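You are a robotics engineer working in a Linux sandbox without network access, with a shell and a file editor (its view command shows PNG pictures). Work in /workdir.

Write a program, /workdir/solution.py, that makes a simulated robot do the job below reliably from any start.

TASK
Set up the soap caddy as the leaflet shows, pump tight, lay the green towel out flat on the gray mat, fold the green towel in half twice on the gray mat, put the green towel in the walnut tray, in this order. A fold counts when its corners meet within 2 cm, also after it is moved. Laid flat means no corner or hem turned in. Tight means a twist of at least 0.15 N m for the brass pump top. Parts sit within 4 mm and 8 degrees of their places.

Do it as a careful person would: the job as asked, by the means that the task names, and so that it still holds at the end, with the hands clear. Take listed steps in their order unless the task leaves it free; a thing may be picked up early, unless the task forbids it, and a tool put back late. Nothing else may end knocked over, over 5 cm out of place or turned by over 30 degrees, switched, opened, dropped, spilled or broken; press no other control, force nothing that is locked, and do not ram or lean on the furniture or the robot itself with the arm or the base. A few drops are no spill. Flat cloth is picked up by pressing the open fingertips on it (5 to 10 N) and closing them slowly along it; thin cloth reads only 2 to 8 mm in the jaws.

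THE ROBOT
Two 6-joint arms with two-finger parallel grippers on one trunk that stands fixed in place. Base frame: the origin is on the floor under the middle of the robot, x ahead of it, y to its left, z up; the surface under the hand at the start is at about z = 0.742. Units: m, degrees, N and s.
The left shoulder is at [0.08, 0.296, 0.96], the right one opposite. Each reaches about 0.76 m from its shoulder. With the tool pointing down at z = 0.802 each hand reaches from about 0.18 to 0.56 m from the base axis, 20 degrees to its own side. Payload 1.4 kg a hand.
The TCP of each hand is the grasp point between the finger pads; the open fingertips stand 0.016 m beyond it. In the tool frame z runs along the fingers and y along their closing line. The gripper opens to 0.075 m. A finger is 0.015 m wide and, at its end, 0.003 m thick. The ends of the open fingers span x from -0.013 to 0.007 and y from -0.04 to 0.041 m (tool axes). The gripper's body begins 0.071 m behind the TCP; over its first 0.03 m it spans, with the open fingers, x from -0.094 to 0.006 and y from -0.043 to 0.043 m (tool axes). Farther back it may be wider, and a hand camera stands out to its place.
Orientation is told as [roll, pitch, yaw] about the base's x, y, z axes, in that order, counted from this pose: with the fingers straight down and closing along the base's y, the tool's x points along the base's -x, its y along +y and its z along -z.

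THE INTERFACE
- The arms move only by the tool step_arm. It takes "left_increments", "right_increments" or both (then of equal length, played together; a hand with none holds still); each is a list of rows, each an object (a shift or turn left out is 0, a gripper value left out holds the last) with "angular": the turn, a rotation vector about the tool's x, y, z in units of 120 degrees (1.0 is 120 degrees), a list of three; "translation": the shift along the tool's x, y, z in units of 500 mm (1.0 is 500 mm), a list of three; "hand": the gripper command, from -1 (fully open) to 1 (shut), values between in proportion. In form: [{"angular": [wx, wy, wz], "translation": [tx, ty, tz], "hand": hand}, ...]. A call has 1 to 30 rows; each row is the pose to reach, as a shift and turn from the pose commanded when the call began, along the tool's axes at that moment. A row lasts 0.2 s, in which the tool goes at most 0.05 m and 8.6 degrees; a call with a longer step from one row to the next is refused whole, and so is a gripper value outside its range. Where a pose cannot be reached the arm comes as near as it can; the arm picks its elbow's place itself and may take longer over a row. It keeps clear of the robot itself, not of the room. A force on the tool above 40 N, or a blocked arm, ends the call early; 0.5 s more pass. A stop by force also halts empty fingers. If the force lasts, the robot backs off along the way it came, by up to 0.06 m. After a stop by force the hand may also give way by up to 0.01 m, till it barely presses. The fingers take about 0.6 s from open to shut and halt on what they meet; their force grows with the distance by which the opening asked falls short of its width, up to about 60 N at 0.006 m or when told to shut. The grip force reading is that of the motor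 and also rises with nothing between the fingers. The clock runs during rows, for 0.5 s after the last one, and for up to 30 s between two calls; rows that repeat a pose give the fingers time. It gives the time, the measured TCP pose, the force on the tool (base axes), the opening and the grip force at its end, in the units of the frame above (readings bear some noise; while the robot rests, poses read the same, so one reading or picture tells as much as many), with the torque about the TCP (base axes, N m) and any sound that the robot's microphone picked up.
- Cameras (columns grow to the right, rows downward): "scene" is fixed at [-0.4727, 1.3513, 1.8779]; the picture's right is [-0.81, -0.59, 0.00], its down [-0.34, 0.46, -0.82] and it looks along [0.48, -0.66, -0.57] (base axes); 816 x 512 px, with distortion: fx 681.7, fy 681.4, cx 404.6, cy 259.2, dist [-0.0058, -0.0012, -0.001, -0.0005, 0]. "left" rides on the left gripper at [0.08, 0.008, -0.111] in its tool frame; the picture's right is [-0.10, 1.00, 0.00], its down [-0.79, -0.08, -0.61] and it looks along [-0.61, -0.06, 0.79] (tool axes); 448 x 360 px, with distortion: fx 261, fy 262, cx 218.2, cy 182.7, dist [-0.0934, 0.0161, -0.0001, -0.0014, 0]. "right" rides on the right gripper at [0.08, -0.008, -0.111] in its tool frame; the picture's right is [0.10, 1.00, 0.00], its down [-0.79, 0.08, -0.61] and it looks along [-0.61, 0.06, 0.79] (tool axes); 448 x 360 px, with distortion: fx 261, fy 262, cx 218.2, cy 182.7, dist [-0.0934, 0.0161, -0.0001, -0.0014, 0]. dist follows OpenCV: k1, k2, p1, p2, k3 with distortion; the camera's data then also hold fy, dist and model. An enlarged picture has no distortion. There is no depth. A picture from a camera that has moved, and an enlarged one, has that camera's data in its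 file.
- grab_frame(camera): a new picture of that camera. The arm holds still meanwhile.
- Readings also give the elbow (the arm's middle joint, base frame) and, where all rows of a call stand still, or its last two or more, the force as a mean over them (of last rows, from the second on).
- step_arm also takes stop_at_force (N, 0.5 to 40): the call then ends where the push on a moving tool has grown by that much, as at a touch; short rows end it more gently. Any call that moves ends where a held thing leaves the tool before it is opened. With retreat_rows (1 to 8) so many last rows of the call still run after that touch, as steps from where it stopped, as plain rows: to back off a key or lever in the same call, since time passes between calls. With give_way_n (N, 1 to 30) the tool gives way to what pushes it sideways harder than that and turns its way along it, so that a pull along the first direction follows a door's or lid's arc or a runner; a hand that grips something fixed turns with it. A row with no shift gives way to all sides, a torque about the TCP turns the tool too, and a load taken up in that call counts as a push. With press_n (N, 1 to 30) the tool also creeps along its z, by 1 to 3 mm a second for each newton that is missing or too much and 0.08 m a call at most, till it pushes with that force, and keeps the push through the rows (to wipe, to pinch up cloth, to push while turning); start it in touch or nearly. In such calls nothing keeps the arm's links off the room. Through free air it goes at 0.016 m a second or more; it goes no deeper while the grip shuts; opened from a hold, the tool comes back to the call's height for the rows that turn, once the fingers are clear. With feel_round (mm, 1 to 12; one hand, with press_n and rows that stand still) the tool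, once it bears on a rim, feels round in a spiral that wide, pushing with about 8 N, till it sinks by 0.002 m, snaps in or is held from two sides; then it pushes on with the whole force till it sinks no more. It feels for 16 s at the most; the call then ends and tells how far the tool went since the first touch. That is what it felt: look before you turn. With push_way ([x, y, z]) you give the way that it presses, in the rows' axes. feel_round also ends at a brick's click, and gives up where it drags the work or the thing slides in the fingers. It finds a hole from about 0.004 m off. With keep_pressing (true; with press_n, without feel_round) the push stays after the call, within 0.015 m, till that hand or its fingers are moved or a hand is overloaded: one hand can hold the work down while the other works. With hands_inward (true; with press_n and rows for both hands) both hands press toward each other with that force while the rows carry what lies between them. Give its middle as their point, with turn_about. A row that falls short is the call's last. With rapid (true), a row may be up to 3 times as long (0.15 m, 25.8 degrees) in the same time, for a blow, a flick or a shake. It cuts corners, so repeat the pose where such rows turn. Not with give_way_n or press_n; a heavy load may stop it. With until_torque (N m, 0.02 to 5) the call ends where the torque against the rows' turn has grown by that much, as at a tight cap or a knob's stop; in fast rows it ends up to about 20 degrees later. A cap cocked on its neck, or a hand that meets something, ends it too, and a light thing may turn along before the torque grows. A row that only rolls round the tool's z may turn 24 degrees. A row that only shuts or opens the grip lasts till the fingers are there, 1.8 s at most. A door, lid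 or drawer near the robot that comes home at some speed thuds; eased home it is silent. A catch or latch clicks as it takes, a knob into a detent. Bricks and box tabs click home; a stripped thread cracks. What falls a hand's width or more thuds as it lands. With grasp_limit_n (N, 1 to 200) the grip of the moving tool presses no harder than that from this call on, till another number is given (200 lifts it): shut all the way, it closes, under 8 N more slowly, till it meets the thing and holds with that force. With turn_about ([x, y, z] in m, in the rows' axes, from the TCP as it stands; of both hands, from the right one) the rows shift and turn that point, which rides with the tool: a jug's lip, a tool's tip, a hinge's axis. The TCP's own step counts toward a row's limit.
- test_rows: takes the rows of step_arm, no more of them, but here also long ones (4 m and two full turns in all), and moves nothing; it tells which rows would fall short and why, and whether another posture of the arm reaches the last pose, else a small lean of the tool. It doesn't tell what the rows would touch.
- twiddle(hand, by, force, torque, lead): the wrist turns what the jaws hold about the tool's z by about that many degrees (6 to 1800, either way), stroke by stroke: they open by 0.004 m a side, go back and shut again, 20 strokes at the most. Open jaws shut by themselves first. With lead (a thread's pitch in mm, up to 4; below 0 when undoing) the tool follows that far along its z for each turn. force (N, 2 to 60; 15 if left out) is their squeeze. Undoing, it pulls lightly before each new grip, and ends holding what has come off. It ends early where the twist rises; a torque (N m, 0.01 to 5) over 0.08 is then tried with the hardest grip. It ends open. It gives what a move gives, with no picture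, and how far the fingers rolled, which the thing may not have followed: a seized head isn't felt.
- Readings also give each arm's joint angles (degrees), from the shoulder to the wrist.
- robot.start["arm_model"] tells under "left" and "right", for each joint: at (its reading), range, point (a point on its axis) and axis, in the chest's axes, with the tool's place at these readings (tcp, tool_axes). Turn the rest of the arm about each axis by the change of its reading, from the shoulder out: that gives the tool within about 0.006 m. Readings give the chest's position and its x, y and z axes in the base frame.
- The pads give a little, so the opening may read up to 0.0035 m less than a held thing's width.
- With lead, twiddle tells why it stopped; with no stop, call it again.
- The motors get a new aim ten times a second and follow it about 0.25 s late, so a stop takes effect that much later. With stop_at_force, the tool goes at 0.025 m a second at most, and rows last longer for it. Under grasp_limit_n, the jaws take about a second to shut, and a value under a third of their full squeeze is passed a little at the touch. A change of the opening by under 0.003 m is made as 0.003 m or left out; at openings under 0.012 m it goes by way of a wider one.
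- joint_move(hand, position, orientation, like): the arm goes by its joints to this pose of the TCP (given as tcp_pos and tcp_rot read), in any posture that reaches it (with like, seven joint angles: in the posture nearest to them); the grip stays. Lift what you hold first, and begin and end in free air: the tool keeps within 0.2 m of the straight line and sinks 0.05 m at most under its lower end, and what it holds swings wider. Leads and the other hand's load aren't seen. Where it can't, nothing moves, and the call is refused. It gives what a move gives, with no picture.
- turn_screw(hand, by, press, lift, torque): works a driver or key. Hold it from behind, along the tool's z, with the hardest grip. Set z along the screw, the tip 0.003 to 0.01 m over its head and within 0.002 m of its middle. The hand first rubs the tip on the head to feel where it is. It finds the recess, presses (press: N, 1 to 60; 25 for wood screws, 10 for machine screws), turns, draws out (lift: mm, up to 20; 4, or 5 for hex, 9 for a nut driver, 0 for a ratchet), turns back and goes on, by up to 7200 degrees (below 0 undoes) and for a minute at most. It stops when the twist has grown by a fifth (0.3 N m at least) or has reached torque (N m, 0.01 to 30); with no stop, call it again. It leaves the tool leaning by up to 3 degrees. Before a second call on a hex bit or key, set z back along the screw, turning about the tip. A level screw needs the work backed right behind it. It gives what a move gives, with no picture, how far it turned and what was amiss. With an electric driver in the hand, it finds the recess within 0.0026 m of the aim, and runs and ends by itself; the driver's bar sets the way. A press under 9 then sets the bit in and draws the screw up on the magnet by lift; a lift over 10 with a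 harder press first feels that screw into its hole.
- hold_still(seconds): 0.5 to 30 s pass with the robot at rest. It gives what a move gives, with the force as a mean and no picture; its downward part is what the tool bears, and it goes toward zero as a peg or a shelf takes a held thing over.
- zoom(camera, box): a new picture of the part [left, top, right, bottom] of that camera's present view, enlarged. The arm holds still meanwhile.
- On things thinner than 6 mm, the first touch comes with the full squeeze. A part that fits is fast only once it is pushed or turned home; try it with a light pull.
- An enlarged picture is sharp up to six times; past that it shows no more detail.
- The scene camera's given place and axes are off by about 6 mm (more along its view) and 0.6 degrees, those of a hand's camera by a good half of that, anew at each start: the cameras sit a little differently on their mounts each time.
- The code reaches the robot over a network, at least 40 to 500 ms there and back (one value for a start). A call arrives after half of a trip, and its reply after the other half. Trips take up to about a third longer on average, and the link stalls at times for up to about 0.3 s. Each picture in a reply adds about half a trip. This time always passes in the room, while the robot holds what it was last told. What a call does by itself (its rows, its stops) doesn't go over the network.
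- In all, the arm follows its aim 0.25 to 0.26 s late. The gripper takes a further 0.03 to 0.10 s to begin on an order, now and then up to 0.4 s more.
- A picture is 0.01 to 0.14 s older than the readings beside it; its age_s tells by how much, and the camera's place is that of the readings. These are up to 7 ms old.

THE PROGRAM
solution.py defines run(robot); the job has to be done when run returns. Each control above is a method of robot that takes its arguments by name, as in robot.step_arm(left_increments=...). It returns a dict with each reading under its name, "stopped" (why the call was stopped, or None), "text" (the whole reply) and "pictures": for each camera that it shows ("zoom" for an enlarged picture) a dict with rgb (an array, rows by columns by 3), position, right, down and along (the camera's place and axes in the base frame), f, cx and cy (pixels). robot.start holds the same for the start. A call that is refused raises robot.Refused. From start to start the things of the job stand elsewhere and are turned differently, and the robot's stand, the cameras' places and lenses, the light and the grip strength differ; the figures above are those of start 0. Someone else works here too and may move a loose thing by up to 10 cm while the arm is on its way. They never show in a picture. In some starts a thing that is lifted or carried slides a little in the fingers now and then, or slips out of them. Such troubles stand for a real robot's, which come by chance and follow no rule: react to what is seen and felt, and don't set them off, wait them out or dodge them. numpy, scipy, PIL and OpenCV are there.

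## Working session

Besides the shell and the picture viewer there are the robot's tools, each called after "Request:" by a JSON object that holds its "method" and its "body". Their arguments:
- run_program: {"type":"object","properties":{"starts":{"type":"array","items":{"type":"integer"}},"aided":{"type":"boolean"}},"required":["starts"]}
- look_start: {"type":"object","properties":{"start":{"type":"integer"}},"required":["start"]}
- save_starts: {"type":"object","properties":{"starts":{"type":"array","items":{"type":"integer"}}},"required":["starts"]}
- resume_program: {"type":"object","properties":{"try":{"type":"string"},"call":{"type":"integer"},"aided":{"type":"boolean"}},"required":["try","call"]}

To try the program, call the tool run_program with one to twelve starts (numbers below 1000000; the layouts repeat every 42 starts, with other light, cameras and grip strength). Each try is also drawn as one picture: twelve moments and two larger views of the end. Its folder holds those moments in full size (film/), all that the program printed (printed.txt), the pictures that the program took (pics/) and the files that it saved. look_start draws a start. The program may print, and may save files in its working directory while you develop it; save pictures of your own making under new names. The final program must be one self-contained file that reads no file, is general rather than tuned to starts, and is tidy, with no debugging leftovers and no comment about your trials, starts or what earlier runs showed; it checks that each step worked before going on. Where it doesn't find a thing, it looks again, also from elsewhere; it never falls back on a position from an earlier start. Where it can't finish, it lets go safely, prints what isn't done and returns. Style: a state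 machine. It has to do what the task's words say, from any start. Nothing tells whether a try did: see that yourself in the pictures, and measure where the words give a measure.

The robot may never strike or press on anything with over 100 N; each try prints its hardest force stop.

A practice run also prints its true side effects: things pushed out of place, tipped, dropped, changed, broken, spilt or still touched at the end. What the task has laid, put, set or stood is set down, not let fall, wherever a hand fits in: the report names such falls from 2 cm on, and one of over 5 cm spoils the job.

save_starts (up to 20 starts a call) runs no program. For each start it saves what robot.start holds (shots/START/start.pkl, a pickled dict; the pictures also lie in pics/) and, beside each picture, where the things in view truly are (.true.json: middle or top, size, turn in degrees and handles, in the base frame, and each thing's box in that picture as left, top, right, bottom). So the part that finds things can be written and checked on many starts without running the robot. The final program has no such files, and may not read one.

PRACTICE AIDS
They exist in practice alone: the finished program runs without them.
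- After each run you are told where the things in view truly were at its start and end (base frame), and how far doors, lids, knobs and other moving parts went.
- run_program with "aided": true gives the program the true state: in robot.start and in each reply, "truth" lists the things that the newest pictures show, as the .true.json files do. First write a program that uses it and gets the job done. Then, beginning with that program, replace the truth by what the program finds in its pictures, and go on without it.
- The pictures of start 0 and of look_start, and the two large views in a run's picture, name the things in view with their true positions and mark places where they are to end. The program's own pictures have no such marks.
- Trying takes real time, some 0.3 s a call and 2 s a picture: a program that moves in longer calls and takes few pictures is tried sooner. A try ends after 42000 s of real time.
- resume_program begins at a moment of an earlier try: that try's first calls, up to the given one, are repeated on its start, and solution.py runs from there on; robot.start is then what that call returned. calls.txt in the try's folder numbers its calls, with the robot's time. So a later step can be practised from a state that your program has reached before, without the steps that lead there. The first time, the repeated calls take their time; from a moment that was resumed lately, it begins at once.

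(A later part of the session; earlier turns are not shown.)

```bash
cd /workdir/dev && wc -l src/*.py
```

```text
   236 src/10_geometry.py
   246 src/20_things.py
   473 src/30_vision.py
   316 src/40_motion.py
   226 src/50_scout.py
   373 src/60_parts.py
   313 src/70_cloth.py
   282 src/80_towel.py
   190 src/90_job.py
  2655 total
```

```bash
cd /workdir/dev && cat src/90_job.py && cat t_job.py && cat mk.sh && cat build.py
```

```text
# ---------------------------------------------------------------- the job

class Job:
    """The state machine. Each state does its step, checks it, and gives the next state.

    The steps with the towel are checked by the state that looks at it. A setback leads through the
    states that free the hands back to the step, or to the one that it builds on, a limited number of times.
    """
    LOOK = 'look at the towel'
    GOALS = ('bottle in its pocket', 'pump on and tight', 'candle in its pocket', 'dish in its pocket',
             'soap in the dish', 'towel flat on the mat', 'first fold', 'second fold', 'towel neatly in the tray')
    BASES = {'seat the pump': 'seat the bottle', 'tighten the pump': 'seat the bottle', 'seat the soap': 'seat the dish'}
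    TRIES, TOWEL_TRIES = 7, 50

    def __init__(self, robot):
        self.body = Body(robot)
        self.scout = Scout(self.body)
        self.fitter = Fitter(self.body, self.scout)
        self.laundry = Laundry(self.body, self.scout)
        self.reached, self.resume = 0, None
        self.towel, self.is_askew, self.lays = None, False, []
        self.folds = self.carries = self.shakes = 0
        self.repeated_states = {
            'find the things': self.find_things,
            'seat the bottle': lambda: self.seat('bottle', 1, 'seat the pump'),
            'seat the pump': lambda: self.seat('pump', 1, 'tighten the pump'),
            'tighten the pump': self.tighten_pump,
            'seat the candle': lambda: self.seat('candle', 3, 'seat the dish'),
            'seat the dish': lambda: self.seat('dish', 4, 'seat the soap'),
            'seat the soap': lambda: self.seat('soap', 4, 'check the caddy'),
            'check the caddy': self.check_caddy,
            'find the tray': self.find_tray,
            'check the tray': self.check_tray,
        }
        self.towel_states = {
            self.LOOK: self.look_at_towel,
            'shake the towel out': self.shake_out,
            'open the towel': self.open_out,
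            'lay the towel flat': self.lay_flat,
            'fold the towel': self.fold,
            'put the towel in the tray': self.stow,
        }
        self.hand_states = {'set down': self.set_down, 'let go': self.let_go, 'withdraw': self.withdraw}

    def find_things(self):
        self.scout.survey_left()
        return 'seat the bottle'

    def seat(self, name, reached, following):
        if name == 'bottle':
            self.fitter.clear_the_way()
        self.fitter.place(name)
        self.reached = reached
        return following

    def tighten_pump(self):
        if not self.fitter.tighten():
            return 'seat the bottle'
        self.reached = 2
        return 'seat the candle'

    def check_caddy(self):
        """Looks whether all parts still sit in their places; goes back to the first that does not."""
        doubtful = self.scout.doubtful_parts(self.body.left)
        for name in [name for name in SEATS if name in doubtful]:
            if not self.fitter.is_seated(name):
                self.reached = list(SEATS).index(name)
                return f'seat the {name}'
        self.reached = 5
        return 'find the tray'

    def find_tray(self):
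        self.scout.survey_right()
        return self.LOOK

    def look_at_towel(self):
        """Checks the last step with the towel and chooses the one that it needs next.

        It is not pulled out of the tray again, as the light tray would come along.
        """
        towel = self.towel = self.laundry.locate(2 ** self.folds)
        note(self.laundry, 'look f%d a%.2f %s mis %.0f over %.0f c%d' % (self.folds, towel.share(self.folds), (towel.size * 1e3).round(), towel.misfit(self.folds) * 1e3, towel.overhang(self.laundry.mat.pose, MAT_SIZE) * 1e3, towel.creases(self.folds)), 2)  # DEV
        in_place = self.carries < 3 if self.carries else self.laundry.lies_well(towel)
        if towel.is_neat(self.folds) and in_place and not self.is_askew:
            self.reached = 6 + self.folds
            return 'fold the towel' if self.folds < 2 else 'put the towel in the tray'
        if self.carries and self.laundry.is_in_tray(towel, 0.05):
            return 'withdraw'
        self.reached = 5
        if not self.folds and towel.share() > 0.68 and self.lays.count('ahead') < 4:
            return 'lay the towel flat'
        if not self.folds and towel.share() > 0.4 and np.ptp(towel.outline[:, 1]) > 0.36 and not self.lays:
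            return 'open the towel'
        return 'shake the towel out'

    def shake_out(self):
        """Starts over with the towel. A packet is opened by its top layers, and so is a lump at every other try."""
        top_end = (1 if self.folds else (0, 1, 0, -1)[self.shakes % 4]) if self.towel.share() < 0.35 else 0
        self.is_askew, self.lays, self.folds, self.carries, self.shakes = False, [], 0, 0, self.shakes + 1
        self.laundry.shake_out(self.towel, top_end)
        self.shakes = 0
        return self.LOOK

    def open_out(self):
        self.lays.append('open')
        self.laundry.lay_out(self.towel.upper_edge(), 1)
        return self.LOOK

    def lay_flat(self):
        """Lays the towel anew by its far edge; where that edge needs to hang free, once by the near one."""
        far, near = (norm(left[0] - right[0]) for left, right in map(self.towel.edge, (1, -1)))
        patience = 2 if self.towel.share() > 0.955 else 1
        is_stuck = far < min(near - 0.015, 0.325) or self.lays[-patience:] == ['ahead'] * patience
        way = -1 if is_stuck and self.lays[-1:] != ['back'] else 1
        self.lays.append('ahead' if way > 0 else 'back')
        self.laundry.lay_out(self.towel.edge(way), way)
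        return self.LOOK

    def fold(self):
        self.is_askew = not (self.laundry.fold_across if self.folds else self.laundry.fold_lengthwise)(self.towel)
        self.folds += 1
        return self.LOOK

    def stow(self):
        self.carries += 1
        self.laundry.stow(self.towel)
        return 'check the tray'

    def check_tray(self):
        towel = self.laundry.look_in_tray()
        note(self.laundry, 'tray a%.2f %s mis %.0f over %.0f at %s' % (towel.share(2), (towel.size * 1e3).round(), towel.misfit(2) * 1e3, towel.overhang(self.laundry.tray.pose, TRAY_SIZE) * 1e3, ((towel.middle - self.laundry.tray.centre())[:2] * 1e3).round()), 2)  # DEV
        if not (towel.is_neat(2) and self.laundry.is_in_tray(towel, 0.008)):
            return self.LOOK
        if self.laundry.corners_meet(self.body.right, towel, 1, towel.square_corner(1, 1), 4, reserve=0):
            self.reached = len(self.GOALS)
        return 'withdraw'

    def set_down(self):
        """Puts down on the mat what the hands still hold."""
        body = self.body
        if self.towel:
            self.laundry.put_down()
        elif body.left.held and body.left.width > 0.012:
            body.rise(body.left)
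            self.fitter.set_aside()
        return 'let go'

    def let_go(self):
        """Opens the jaws and lifts them clear; a part that they still hold is let straight down first."""
        body = self.body
        for arm in (body.left, body.right):
            if arm.held and arm.width > 0.012:
                body.glide(arm, raised(arm.pose(), TABLE - arm.held.foot()), pace=0.005, stop_at_force=12)
            if arm.held:
                arm.held.pose, arm.held = None, None
            if not arm.opening:
                body.set_jaws([arm], min(OPEN, arm.width + 0.012))
            if arm.pose()[2, 3] < TABLE + 0.15:
                body.rise(arm, 0.08)
        return self.resume

    def withdraw(self):
        for arm in (self.body.right, self.body.left):
            self.body.park(arm)

    def after_setback(self, state):
        if state in self.hand_states:
            return {'set down': 'let go', 'let go': self.resume, 'withdraw': None}[state]
        self.resume = self.BASES.get(state, state) if state in self.repeated_states else self.LOOK
        return 'set down'

    def run(self, state='find the things'):
        states, tries = {**self.repeated_states, **self.towel_states, **self.hand_states}, Counter()
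        while state:
            tries[state] += state not in self.hand_states
            if tries[state] > (self.TRIES if state in self.repeated_states else self.TOWEL_TRIES):
                state = 'withdraw'
            try:
                checkpoint(self.body, state, lays=self.lays, folds=self.folds)  # DEV
                state = states[state]()
            except Exception as trouble:
                if not isinstance(trouble, Setback): print('!! CRASH', traceback.format_exc())  # DEV
                print(f'Setback in "{state}": {trouble}')
                state = self.after_setback(state)
        missing = self.GOALS[self.reached:]
        print('Not done: ' + ', '.join(missing) if missing else 'All done')


def run(robot):
    Job(robot).run()
def main(rec):
    Job(rec).run()
cd /workdir/dev; cat x.py $1 > /tmp/t.py; python build.py /tmp/t.py; python -m py_compile ../solution.py
import glob,sys
# build.py [dev_tail.py] : concatenates the modules (and the recorder with a dev entry point)
s=''.join(open(f).read() for f in sorted(glob.glob('/workdir/dev/src/*.py')))
open('/workdir/dev/sol.py','w').write(s)
if len(sys.argv)>1 and sys.argv[1]!='lib':
    if sys.argv[1]=='final': s=''.join(l for l in s.splitlines(True) if not l.rstrip().endswith('# DEV'))
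    else: s+=open('/workdir/dev/rec.py').read()+open(sys.argv[1]).read()
    open('/workdir/solution.py','w').write(s.rstrip()+'\n')
```

```bash
cd /workdir/dev && sh mk.sh t_job.py && cp -r src src_066 && cat src/10_geometry.py src/20_things.py
```

```text
"""Sets up the soap caddy, then spreads the towel, folds it twice and lays it in the tray.

The job is a state machine (class Job, at the end). Above it stand its means: the arms'
kinematics, models of the things, edge fitting in the hand cameras' pictures (which also
calibrates the arms), motion with collision checks, and the handling of parts and of cloth.
Lengths are in m, angles in radians; poses are 4 x 4 matrices in the base frame.
"""
import copy
import itertools
from collections import Counter
from types import SimpleNamespace

import cv2
import numpy as np
from scipy.sparse.csgraph import dijkstra
from scipy.spatial.distance import cdist
from scipy.spatial.transform import Rotation

DEG = np.pi / 180
TABLE = 0.740
MAT_TOP = 0.742
OPEN = 0.075
FINGERTIP = 0.016
UP = np.array([0.0, 0.0, 1.0])


class Setback(Exception):
    """A step did not work out and may be tried again."""


# ---------------------------------------------------------------- poses

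def turn(axis, angle):
    """Turn about the x, y or z axis; an array of angles gives an array of poses."""
    i, j = {'x': (1, 2), 'y': (2, 0), 'z': (0, 1)}[axis]
    out = np.zeros(np.shape(angle) + (4, 4)) + np.eye(4)
    out[..., i, i] = out[..., j, j] = np.cos(angle)
    out[..., j, i] = np.sin(angle)
    out[..., i, j] = -np.sin(angle)
    return out


def shift(offset):
    out = np.zeros(np.shape(offset)[:-1] + (4, 4)) + np.eye(4)
    out[..., :3, 3] = offset
    return out


def spin(vector):
    out = np.eye(4)
    out[:3, :3] = Rotation.from_rotvec(vector).as_matrix()
    return out


def raised(pose, height):
    return shift(np.multiply.outer(height, UP)) @ pose


def inverse(pose):
    return np.linalg.inv(pose)


def apply(pose, points):
    """Points (n x 3) carried by one pose or by each of an array of poses."""
    points = np.asarray(points, float)
    if points.ndim == 1:
        return pose[..., :3, :3] @ points + pose[..., :3, 3]
    return points @ np.swapaxes(pose[..., :3, :3], -1, -2) + pose[..., None, :3, 3]


def norm(vectors):
    return np.linalg.norm(vectors, axis=-1)


def unit(vectors):
    return vectors / np.maximum(norm(vectors), 1e-12)[..., None]


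def bearing(vector):
    return np.arctan2(vector[..., 1], vector[..., 0])


def heading(angle):
    return np.stack([np.cos(angle), np.sin(angle), np.zeros(np.shape(angle))], -1)


def wrap(angle, period=2 * np.pi):
    return (angle + period / 2) % period - period / 2


def between(first, second):
    """Shift and rotation vector, in base axes, from one pose to another."""
    return second[:3, 3] - first[:3, 3], Rotation.from_matrix(second[:3, :3] @ first[:3, :3].T).as_rotvec()


def nudged(pose, offset, vector):
    """The pose shifted, and turned about its own origin, in base axes."""
    return shift(pose[:3, 3] + offset) @ spin(vector) @ shift(-pose[:3, 3]) @ pose


def line(first, second, step=0.015, twist=6 * DEG):
    """Evenly spaced poses after the first one up to the second."""
    offset, vector = between(first, second)
    count = max(1, int(np.ceil(max(norm(offset) / step, norm(vector) / twist))))
    return np.array([nudged(first, offset * k / count, vector * k / count) for k in range(1, count + 1)])


def hand_pose(position, yaw=0.0, tilt=0.0, lean=0.0):
    """Fingers down, camera facing yaw; tilt swings the fingers that way, lean swings them sideways."""
    return shift(position) @ turn('z', yaw) @ turn('y', np.pi - np.asarray(tilt)) @ turn('x', lean)


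def grid(*axes):
    """All combinations of the given values, as one flat array for each axis."""
    return [axis.ravel() for axis in np.meshgrid(*axes, indexing='ij')]


# ---------------------------------------------------------------- kinematics

ARM_BASE = {'left': np.array([0.06, 0.3, 0.96]), 'right': np.array([0.06, -0.3, 0.96])}
LINKS = [('z', (0, 0, 0)), ('y', (0.02, 0, 0)), ('y', (0, 0, 0.264)), ('y', (-0.06, 0, 0.245)),
         ('x', (0, 0, 0.074)), ('z', (0, 0, 0))]
WRIST_TO_TCP = np.array([0.044, 0.0, 0.1663])
JOINT_LOW = np.array([-140, -60, 32, -87, -87, -117]) * DEG
JOINT_HIGH = np.array([140, 115, 150, 87, 87, 117]) * DEG
JOINT_RESERVE = np.array([5, 2, 9, 1.5, 1.5, 1.5]) * DEG
LINK_MASSES = [(1, 1.4, (0, 0, 0.13)), (2, 1.0, (-0.03, 0, 0.12)), (3, 0.5, (0, 0, 0.04)),
               (4, 0.4, (0, 0, 0)), (5, 0.7, (0.005, 0, 0.07))]


def link_frames(side, joints):
    frame, frames = shift(ARM_BASE[side]), []
    for k, (axis, offset) in enumerate(LINKS):
        frame = frame @ shift(offset) @ turn(axis, joints[..., k])
        frames.append(frame)
    return frames


def tool_pose(frames):
    return frames[-1] @ shift(WRIST_TO_TCP)


def forward(side, joints):
    return tool_pose(link_frames(side, joints))


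def joint_axes(frames):
    """A point on each joint's axis, and its direction."""
    points = np.stack([frame[..., :3, 3] for frame in frames], -2)
    axes = np.stack([frame[..., :3, 'xyz'.index(link[0])] for frame, link in zip(frames, LINKS)], -2)
    return points, axes


def backward(side, pose):
    """Joint angles for a pose or an array of poses; out of reach, the elbow is past its limit."""
    wrist = apply(pose, -WRIST_TO_TCP) - ARM_BASE[side]
    swing = bearing(wrist)
    rest = turn('z', -swing) @ pose
    pitch = np.arctan2(rest[..., 0, 2], rest[..., 2, 2]) % (2 * np.pi)
    out = norm(wrist[..., :2]) - 0.02 - 0.074 * np.sin(pitch)
    high = wrist[..., 2] - 0.074 * np.cos(pitch)
    upper, lower = 0.264, np.hypot(0.06, 0.245)
    bend = np.arccos(np.clip((out ** 2 + high ** 2 - upper ** 2 - lower ** 2) / (2 * upper * lower), -1, 1))
    shoulder = np.arctan2(out, high) - np.arctan2(lower * np.sin(bend), upper + lower * np.cos(bend))
    elbow = bend + np.arctan2(0.06, 0.245)
    return np.stack([swing, shoulder, elbow, pitch - shoulder - elbow,
                     -np.arcsin(np.clip(rest[..., 1, 2], -1, 1)),
                     np.arctan2(rest[..., 1, 0], rest[..., 1, 1])], -1)


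def leeway(joints, reserve=0.0):
    """How far the joints are from their nearest limit."""
    return (np.minimum(joints - JOINT_LOW, JOINT_HIGH - joints) + reserve).min(-1)


def jacobian(frames):
    """How the tool shifts and turns with each joint."""
    points, axes = joint_axes(frames)
    levers = apply(frames[-1], WRIST_TO_TCP)[..., None, :] - points
    return np.swapaxes(np.concatenate([np.cross(axes, levers), axes], -1), -1, -2)


def gravity_load(frames):
    """Torque of the arm's own weight on joints 2 to 5, in units of its usual size."""
    points, axes = joint_axes(frames)
    torque, sinking = np.zeros(points.shape[:-1]), 9.81 * np.cross(axes, UP)
    for link, mass, centre in LINK_MASSES:
        lever = apply(frames[link], centre)[..., None, :] - points
        torque[..., :link + 1] += mass * (lever * sinking).sum(-1)[..., :link + 1]
    return torque[..., 1:5] / [6, 3, 0.5, 0.3]


class Rig:
    """How an arm and its camera truly stand, as against the motors' readings.

    The arm's own values are 6 joint offsets, 4 sags under load, 3 backlashes, 6 errors in the pose of
    its base and 3 in the place of its tool. They are followed by 6 errors of the camera's mount.
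    """
    SPREAD = np.repeat([0.01, 0.05, 0.006, 0.002, 0.015, 0.012, 0.004, 0.003, 0.006], [3, 3, 4, 3, 3, 3, 3, 3, 3])
    OWN, MOST_TURN = 22, 0.15

    def __init__(self, side, stated_mount):
        self.side = side
        self.stated_mount = stated_mount
        self.values = np.zeros(len(self.SPREAD))

    def basis(self, joints, play):
        """How each of the arm's own values shows in the joint angles."""
        frames = link_frames(self.side, joints)
        out = np.zeros(np.shape(joints) + (self.OWN,))
        out[..., :6] = out[..., 13:19] = np.eye(6)
        out[..., range(1, 5), range(6, 10)] = gravity_load(frames)
        out[..., (0, 4, 5), range(10, 13)] = (play + 0 * joints)[..., (0, 4, 5)]
        lever = apply(frames[-1], WRIST_TO_TCP) - ARM_BASE[self.side]
        out[..., :3, 16:19], out[..., :3, 19:] = np.cross(lever[..., None, :], np.eye(3)), frames[-1][..., :3, :3]
        moves = jacobian(frames)
        back = np.swapaxes(moves, -1, -2)
        turns = np.linalg.inv(back @ moves + 1e-4 * np.eye(6)) @ back @ out[..., 13:]
        excess = np.abs(turns @ self.values[13:self.OWN]).max(-1) / self.MOST_TURN
        out[..., 13:] = turns / np.maximum(excess, 1)[..., None, None]
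        return out

    def error(self, joints, play=0.0):
        """True joint angles less the read ones; play tells which way each joint last went."""
        return self.basis(joints, play) @ self.values[:self.OWN]

    def firmness(self):
        """Inverse covariance of the values: each is small, and so is their effect on the TCP's usual place."""
        joints = backward(self.side, hand_pose(ARM_BASE[self.side] + [0.33, 0, -0.12]))
        effect = np.pad(jacobian(link_frames(self.side, joints))[:3] @ self.basis(joints, 0), ((0, 0), (0, 6)))
        return np.diag(self.SPREAD ** -2) + effect.T @ effect / 0.005 ** 2

    def mount(self):
        return self.stated_mount @ shift(self.values[-6:-3]) @ spin(self.values[-3:])


# ---------------------------------------------------------------- shapes

def ball(radius):
    lattice = np.array([p for p in itertools.product((-1, 0, 1), repeat=3) if any(p)], float)
    return unit(lattice) * radius


def block(size, rounding, foot=0.0):
    """Corner points of a box with rounded edges that stands on the height foot."""
    half = np.array(size) / 2 - rounding
    corners = np.array(list(itertools.product((-1, 1), repeat=3)))
    points = [corner * half + p for corner in corners for p in ball(rounding) if (p * corner >= 0).all()]
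    return np.array(points) + [0, 0, foot + size[2] / 2]


def drum(radius, foot, top, bevel=0.0005):
    around = heading(np.arange(32) * np.pi / 16)
    levels = [(radius - bevel, foot), (radius, foot + bevel), (radius, top - bevel), (radius - bevel, top)]
    return np.vstack([around * r + UP * z for r, z in levels])


def rod(start, end, radius):
    return np.vstack([ball(radius) + start, ball(radius) + end])


def round_rim(centre, diameter, count=28):
    """Points and outward directions along the edge of a round hollow."""
    outward = heading(np.arange(count) * 2 * np.pi / count)
    return np.hstack([centre + outward * diameter / 2, outward])


def square_rim(centre, size, count=10):
    along = np.linspace(-0.85, 0.85, count)[:, None]
    half = np.array([size[0], size[1], 0]) / 2
    sides = [(heading(a), heading(a + np.pi / 2)) for a in np.arange(4) * np.pi / 2]
    return np.vstack([np.hstack([centre + (out + along * side) * half, out + 0 * along]) for out, side in sides])


class Solid:
    """A box, or an upright cylinder, for collision and line-of-sight checks."""

    def __init__(self, pose, size, is_round=False):
        self.pose, self.half, self.is_round = pose, np.array(size) / 2, is_round

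    def placed(self, pose):
        return Solid(pose @ self.pose, self.half * 2, self.is_round)

    def bounds(self):
        extent = np.abs(self.pose[:3, :3]) @ self.half
        return self.pose[:3, 3] - extent, self.pose[:3, 3] + extent

    def skin(self):
        """A few points all over its surface."""
        points = np.stack(grid(*[(-1.0, 0.0, 1.0)] * 3), -1)
        if self.is_round:
            points[:, :2] = unit(points[:, :2])
        return apply(self.pose, points * self.half)

    def distance(self, points):
        local = apply(inverse(self.pose), points)
        if self.is_round:
            beyond = np.stack([norm(local[..., :2]), np.abs(local[..., 2])], -1) - self.half[1:]
        else:
            beyond = np.abs(local) - self.half
        return norm(np.maximum(beyond, 0)) + np.minimum(beyond.max(-1), 0)

    def hides(self, eye, points, margin=0.001):
        back = inverse(self.pose)
        start = apply(back, eye)
        way = apply(back, points) - start + 1e-12
        first, second = (-self.half - margin - start) / way, (self.half + margin - start) / way
        enter, leave = np.minimum(first, second).max(-1), np.maximum(first, second).min(-1)
        return (enter < leave) & (leave > 0) & (enter < 1 - 0.004 / norm(way))


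class Balls:
    """A cluster of balls as an obstacle."""

    def __init__(self, centres, radii):
        self.centres, self.radii = centres, radii

    def bounds(self):
        return self.centres.min(0) - self.radii.max(), self.centres.max(0) + self.radii.max()

    def distance(self, points):
        return (cdist(points.reshape(-1, 3), self.centres) - self.radii).min(-1).reshape(points.shape[:-1])


def gap(centres, radii, obstacles, enough=0.032):
    """Least distance, up to enough, from each set of balls (... x n x 3) to the obstacles."""
    least = np.full(centres.shape[:-1], enough)
    radii = np.broadcast_to(radii, least.shape)
    least, radii, points = least.ravel(), radii.ravel(), centres.reshape(-1, 3)
    low, high = points.T - radii - enough, points.T + radii + enough
    for obstacle in obstacles:
        first, last = obstacle.bounds()
        near = np.nonzero((low[2] < last[2]) & (high[2] > first[2]))[0]
        for k in (0, 1):
            near = near[(low[k, near] < last[k]) & (high[k, near] > first[k])]
        if len(near):
            least[near] = np.minimum(least[near], obstacle.distance(points[near]) - radii[near])
    return least.reshape(centres.shape[:-1]).min(-1)


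def box_solid(size, foot=0.0, x=0.0):
    return Solid(shift([x, 0, foot + size[2] / 2]), size)


def walls(size, thickness):
    spans = [size[:2], size[1::-1]] * 2
    return [box_solid((thickness, length, size[2]), x=(apart - thickness) / 2).placed(turn('z', k * np.pi / 2))
            for k, (apart, length) in enumerate(spans)]


def drum_solid(radius, foot, top):
    return Solid(shift([0, 0, (foot + top) / 2]), (2 * radius, 2 * radius, top - foot), True)


class Thing:
    """A rigid thing: convex pieces and rims for the cameras, solids for the hands, and its pose.

    The colour is told against the table's wood (log red/green, log green/blue, log brightness),
    as lower and upper bounds. A part that is seated has a base, with which it moves.
    """

    def __init__(self, name, colour, pieces, solids, rims=()):
        self.name, self.colour, self.pieces, self.own_solids = name, np.array(colour), pieces, solids
        self.rims = np.vstack(rims) if len(rims) else np.zeros((0, 6))
        self.points = np.vstack(pieces)
        self.middle = (self.points.min(0) + self.points.max(0)) / 2
        self.pose = None
        self.base, self.pose_on_base = None, None

    def centre(self):
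        return apply(self.pose, self.middle)

    def foot(self):
        return apply(self.pose, self.points)[:, 2].min()

    def solids(self, pose=None):
        pose = self.pose if pose is None else pose
        return [] if pose is None else [solid.placed(pose) for solid in self.own_solids]

    def resting(self, attitude, floor=TABLE):
        """The pose in which it lies on the floor in that attitude, its middle over the origin."""
        middle = apply(attitude, self.middle)
        return shift([-middle[0], -middle[1], floor - apply(attitude, self.points)[:, 2].min()]) @ attitude


# ---------------------------------------------------------------- the things of the job

BLUE = [(-0.9, -0.9, -1.4), (-0.19, -0.31, 0.1)]
RED = [(0.3, -0.1, -1.2), (0.9, 0.45, 0.2)]
CREAM = [(-0.12, -0.02, -0.55), (-0.022, 0.14, 0.6)]
BRASS = [(0.03, 0.23, -1.3), (0.3, 1.2, 0.3)]
BEECH = [(0.05, 0.05, -0.9), (0.17, 0.25, 0.3)]
WHITE = [(-0.18, -0.34, -0.15), (-0.04, -0.15, 0.8)]
GRAY = [(-0.2, -0.38, -0.6), (-0.06, -0.18, 0.05)]
WALNUT = [(0.06, -0.25, -1.9), (0.4, 0.1, -0.55)]
GREEN = [(-0.6, -0.27, -1.6), (-0.175, 0.15, 0.3)]

MAT_SIZE = (0.31, 0.41)
TRAY_SIZE = (0.18, 0.23, 0.022)
CADDY_HEIGHT = 0.022
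BOTTLE_POCKET = np.array([0.0335, 0.034, CADDY_HEIGHT])
CANDLE_POCKET = np.array([0.0335, -0.0375, CADDY_HEIGHT])
DISH_POCKET = np.array([-0.032, 0.0, CADDY_HEIGHT])
BOTTLE_SHOULDER = 0.076
BOTTLE_HEIGHT = 0.090
THREAD_START = 0.086
THREAD_END = 0.079
THREAD_PITCH = 0.003
STAND_HEIGHT = 0.040
TUBE_LENGTH = 0.0365
LEAFLET_LEAN = 27 * DEG


def make_things():
    board = turn('y', LEAFLET_LEAN)
    things = [
        Thing('mat', GRAY, [block(MAT_SIZE + (0.002,), 0.0001)], []),
        Thing('caddy', WHITE, [block((0.136, 0.136, CADDY_HEIGHT), 0.002)],
              [box_solid((0.136, 0.136, CADDY_HEIGHT))],
              [square_rim(BOTTLE_POCKET, (0.051, 0.051)), round_rim(CANDLE_POCKET, 0.043),
               square_rim(DISH_POCKET, (0.0573, 0.0773))]),
        Thing('bottle', BLUE,
              [block((0.05, 0.05, BOTTLE_SHOULDER), 0.002), drum(0.010, BOTTLE_SHOULDER, BOTTLE_HEIGHT)],
              [box_solid((0.05, 0.05, BOTTLE_SHOULDER)), drum_solid(0.010, BOTTLE_SHOULDER, BOTTLE_HEIGHT)],
              [round_rim(UP * BOTTLE_HEIGHT, 0.012, 16)]),
        Thing('candle', RED, [drum(0.021, 0, 0.05, 0.002)], [drum_solid(0.021, 0, 0.05)]),
        Thing('dish', BLUE, [block((0.056, 0.076, 0.018), 0.002)], [box_solid((0.056, 0.076, 0.018))],
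              [square_rim(UP * 0.018, (0.043, 0.063))]),
        Thing('soap', CREAM, [block((0.04, 0.06, 0.022), 0.004)], [box_solid((0.04, 0.06, 0.022))]),
        Thing('stand', BEECH, [block((0.056, 0.056, STAND_HEIGHT), 0.002)],
              [box_solid((0.056, 0.056, STAND_HEIGHT))]),
        Thing('pump', BRASS,
              [drum(0.015, 0, 0.019), drum(0.0043, 0.019, 0.0345), drum(0.0093, 0.0345, 0.0453, 0.001),
               rod((0, 0, 0.0407), (0.03, 0, 0.0398), 0.0028), rod((0.03, 0, 0.0398), (0.032, 0, 0.0355), 0.0022),
               rod((0, 0, 0), (0, 0, 0.0026 - TUBE_LENGTH), 0.0026)],
              [drum_solid(0.015, 0, 0.019), drum_solid(0.009, 0.019, 0.045),
               box_solid((0.034, 0.006, 0.011), 0.033, 0.017), drum_solid(0.0025, -TUBE_LENGTH, 0)]),
        Thing('tray', WALNUT, [block(TRAY_SIZE, 0.004)], walls(TRAY_SIZE, 0.006)),
        Thing('leaflet', WHITE, [apply(board, block((0.004, 0.42, 0.297), 0.0005))],
              [Solid(board @ shift([0.08, 0, 0.15]), (0.166, 0.422, 0.3))]),
    ]
    return {thing.name: thing for thing in things}


# ---------------------------------------------------------------- the robot's own shape

FINGER_OUTLINE = [(0.006, -0.065), (0.006, FINGERTIP), (-0.008, FINGERTIP), (-0.049, -0.028),
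                  (-0.075, -0.043), (-0.096, -0.048), (-0.096, -0.065)]


def finger_thickness(z):
    return np.interp(z, (-0.065, -0.055, -0.035, -0.01, FINGERTIP), (0.024, 0.024, 0.015, 0.008, 0.003))


def finger_skin():
    """Points on both faces of a finger whose pad lies at y = 0."""
    corners = np.array(FINGER_OUTLINE)
    flat = [a + (b - a) * t for a, b in zip(corners, corners[1:])
            for t in np.linspace(0, 1, int(norm(b - a) / 0.007) + 1, endpoint=False)]
    flat += [(x, z) for z in (0.003, -0.009, -0.021, -0.036, -0.055) for x in np.arange(-0.005, z - 0.016, -0.013)]
    x, z = np.array(flat).T
    return np.vstack([np.stack([x, 0 * x, z], -1), np.stack([x, finger_thickness(z), z], -1)])


FINGER_SKIN = finger_skin()
HAND_BALLS = np.array(
    [(x, y, -0.08, 0.014) for x in (-0.084, -0.064, -0.044, -0.024, -0.005) for y in (-0.032, -0.011, 0.011, 0.032)]
    + [(-0.044, 0, z, 0.032) for z in (-0.11, -0.135, -0.16, -0.185)] + [(-0.08, 0, -0.105, 0.02)]
    + [(x, 0, -0.122, 0.012) for x in (0.0, 0.02, 0.04, 0.06)] + [(0.086, 0, -0.12, 0.023)])
ARM_BALLS = {1: [(0, 0, z, 0.045) for z in (0.07, 0.14, 0.2)],
             2: [(0, 0, 0, 0.055)] + [(-0.06, 0, z, 0.042) for z in (0.04, 0.09, 0.14, 0.19, 0.245)],
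             3: [(0, 0, 0.035, 0.036), (-0.07, 0, 0.068, 0.046)]}
ROBOT_BODY = [Solid(shift([0.037, 0, 0.824]), (0.256, 0.91, 0.058)), Solid(shift([0, 0, 1.3]), (0.1, 0.1, 0.9), True),
              Solid(shift([0.06, 0.3, 0.92]), (0.12, 0.12, 0.16), True),
              Solid(shift([0.06, -0.3, 0.92]), (0.12, 0.12, 0.16), True)]


def finger_points(opening):
    one = FINGER_SKIN + [0, opening / 2, 0]
    return np.vstack([one, one * [1, -1, 1]])
```

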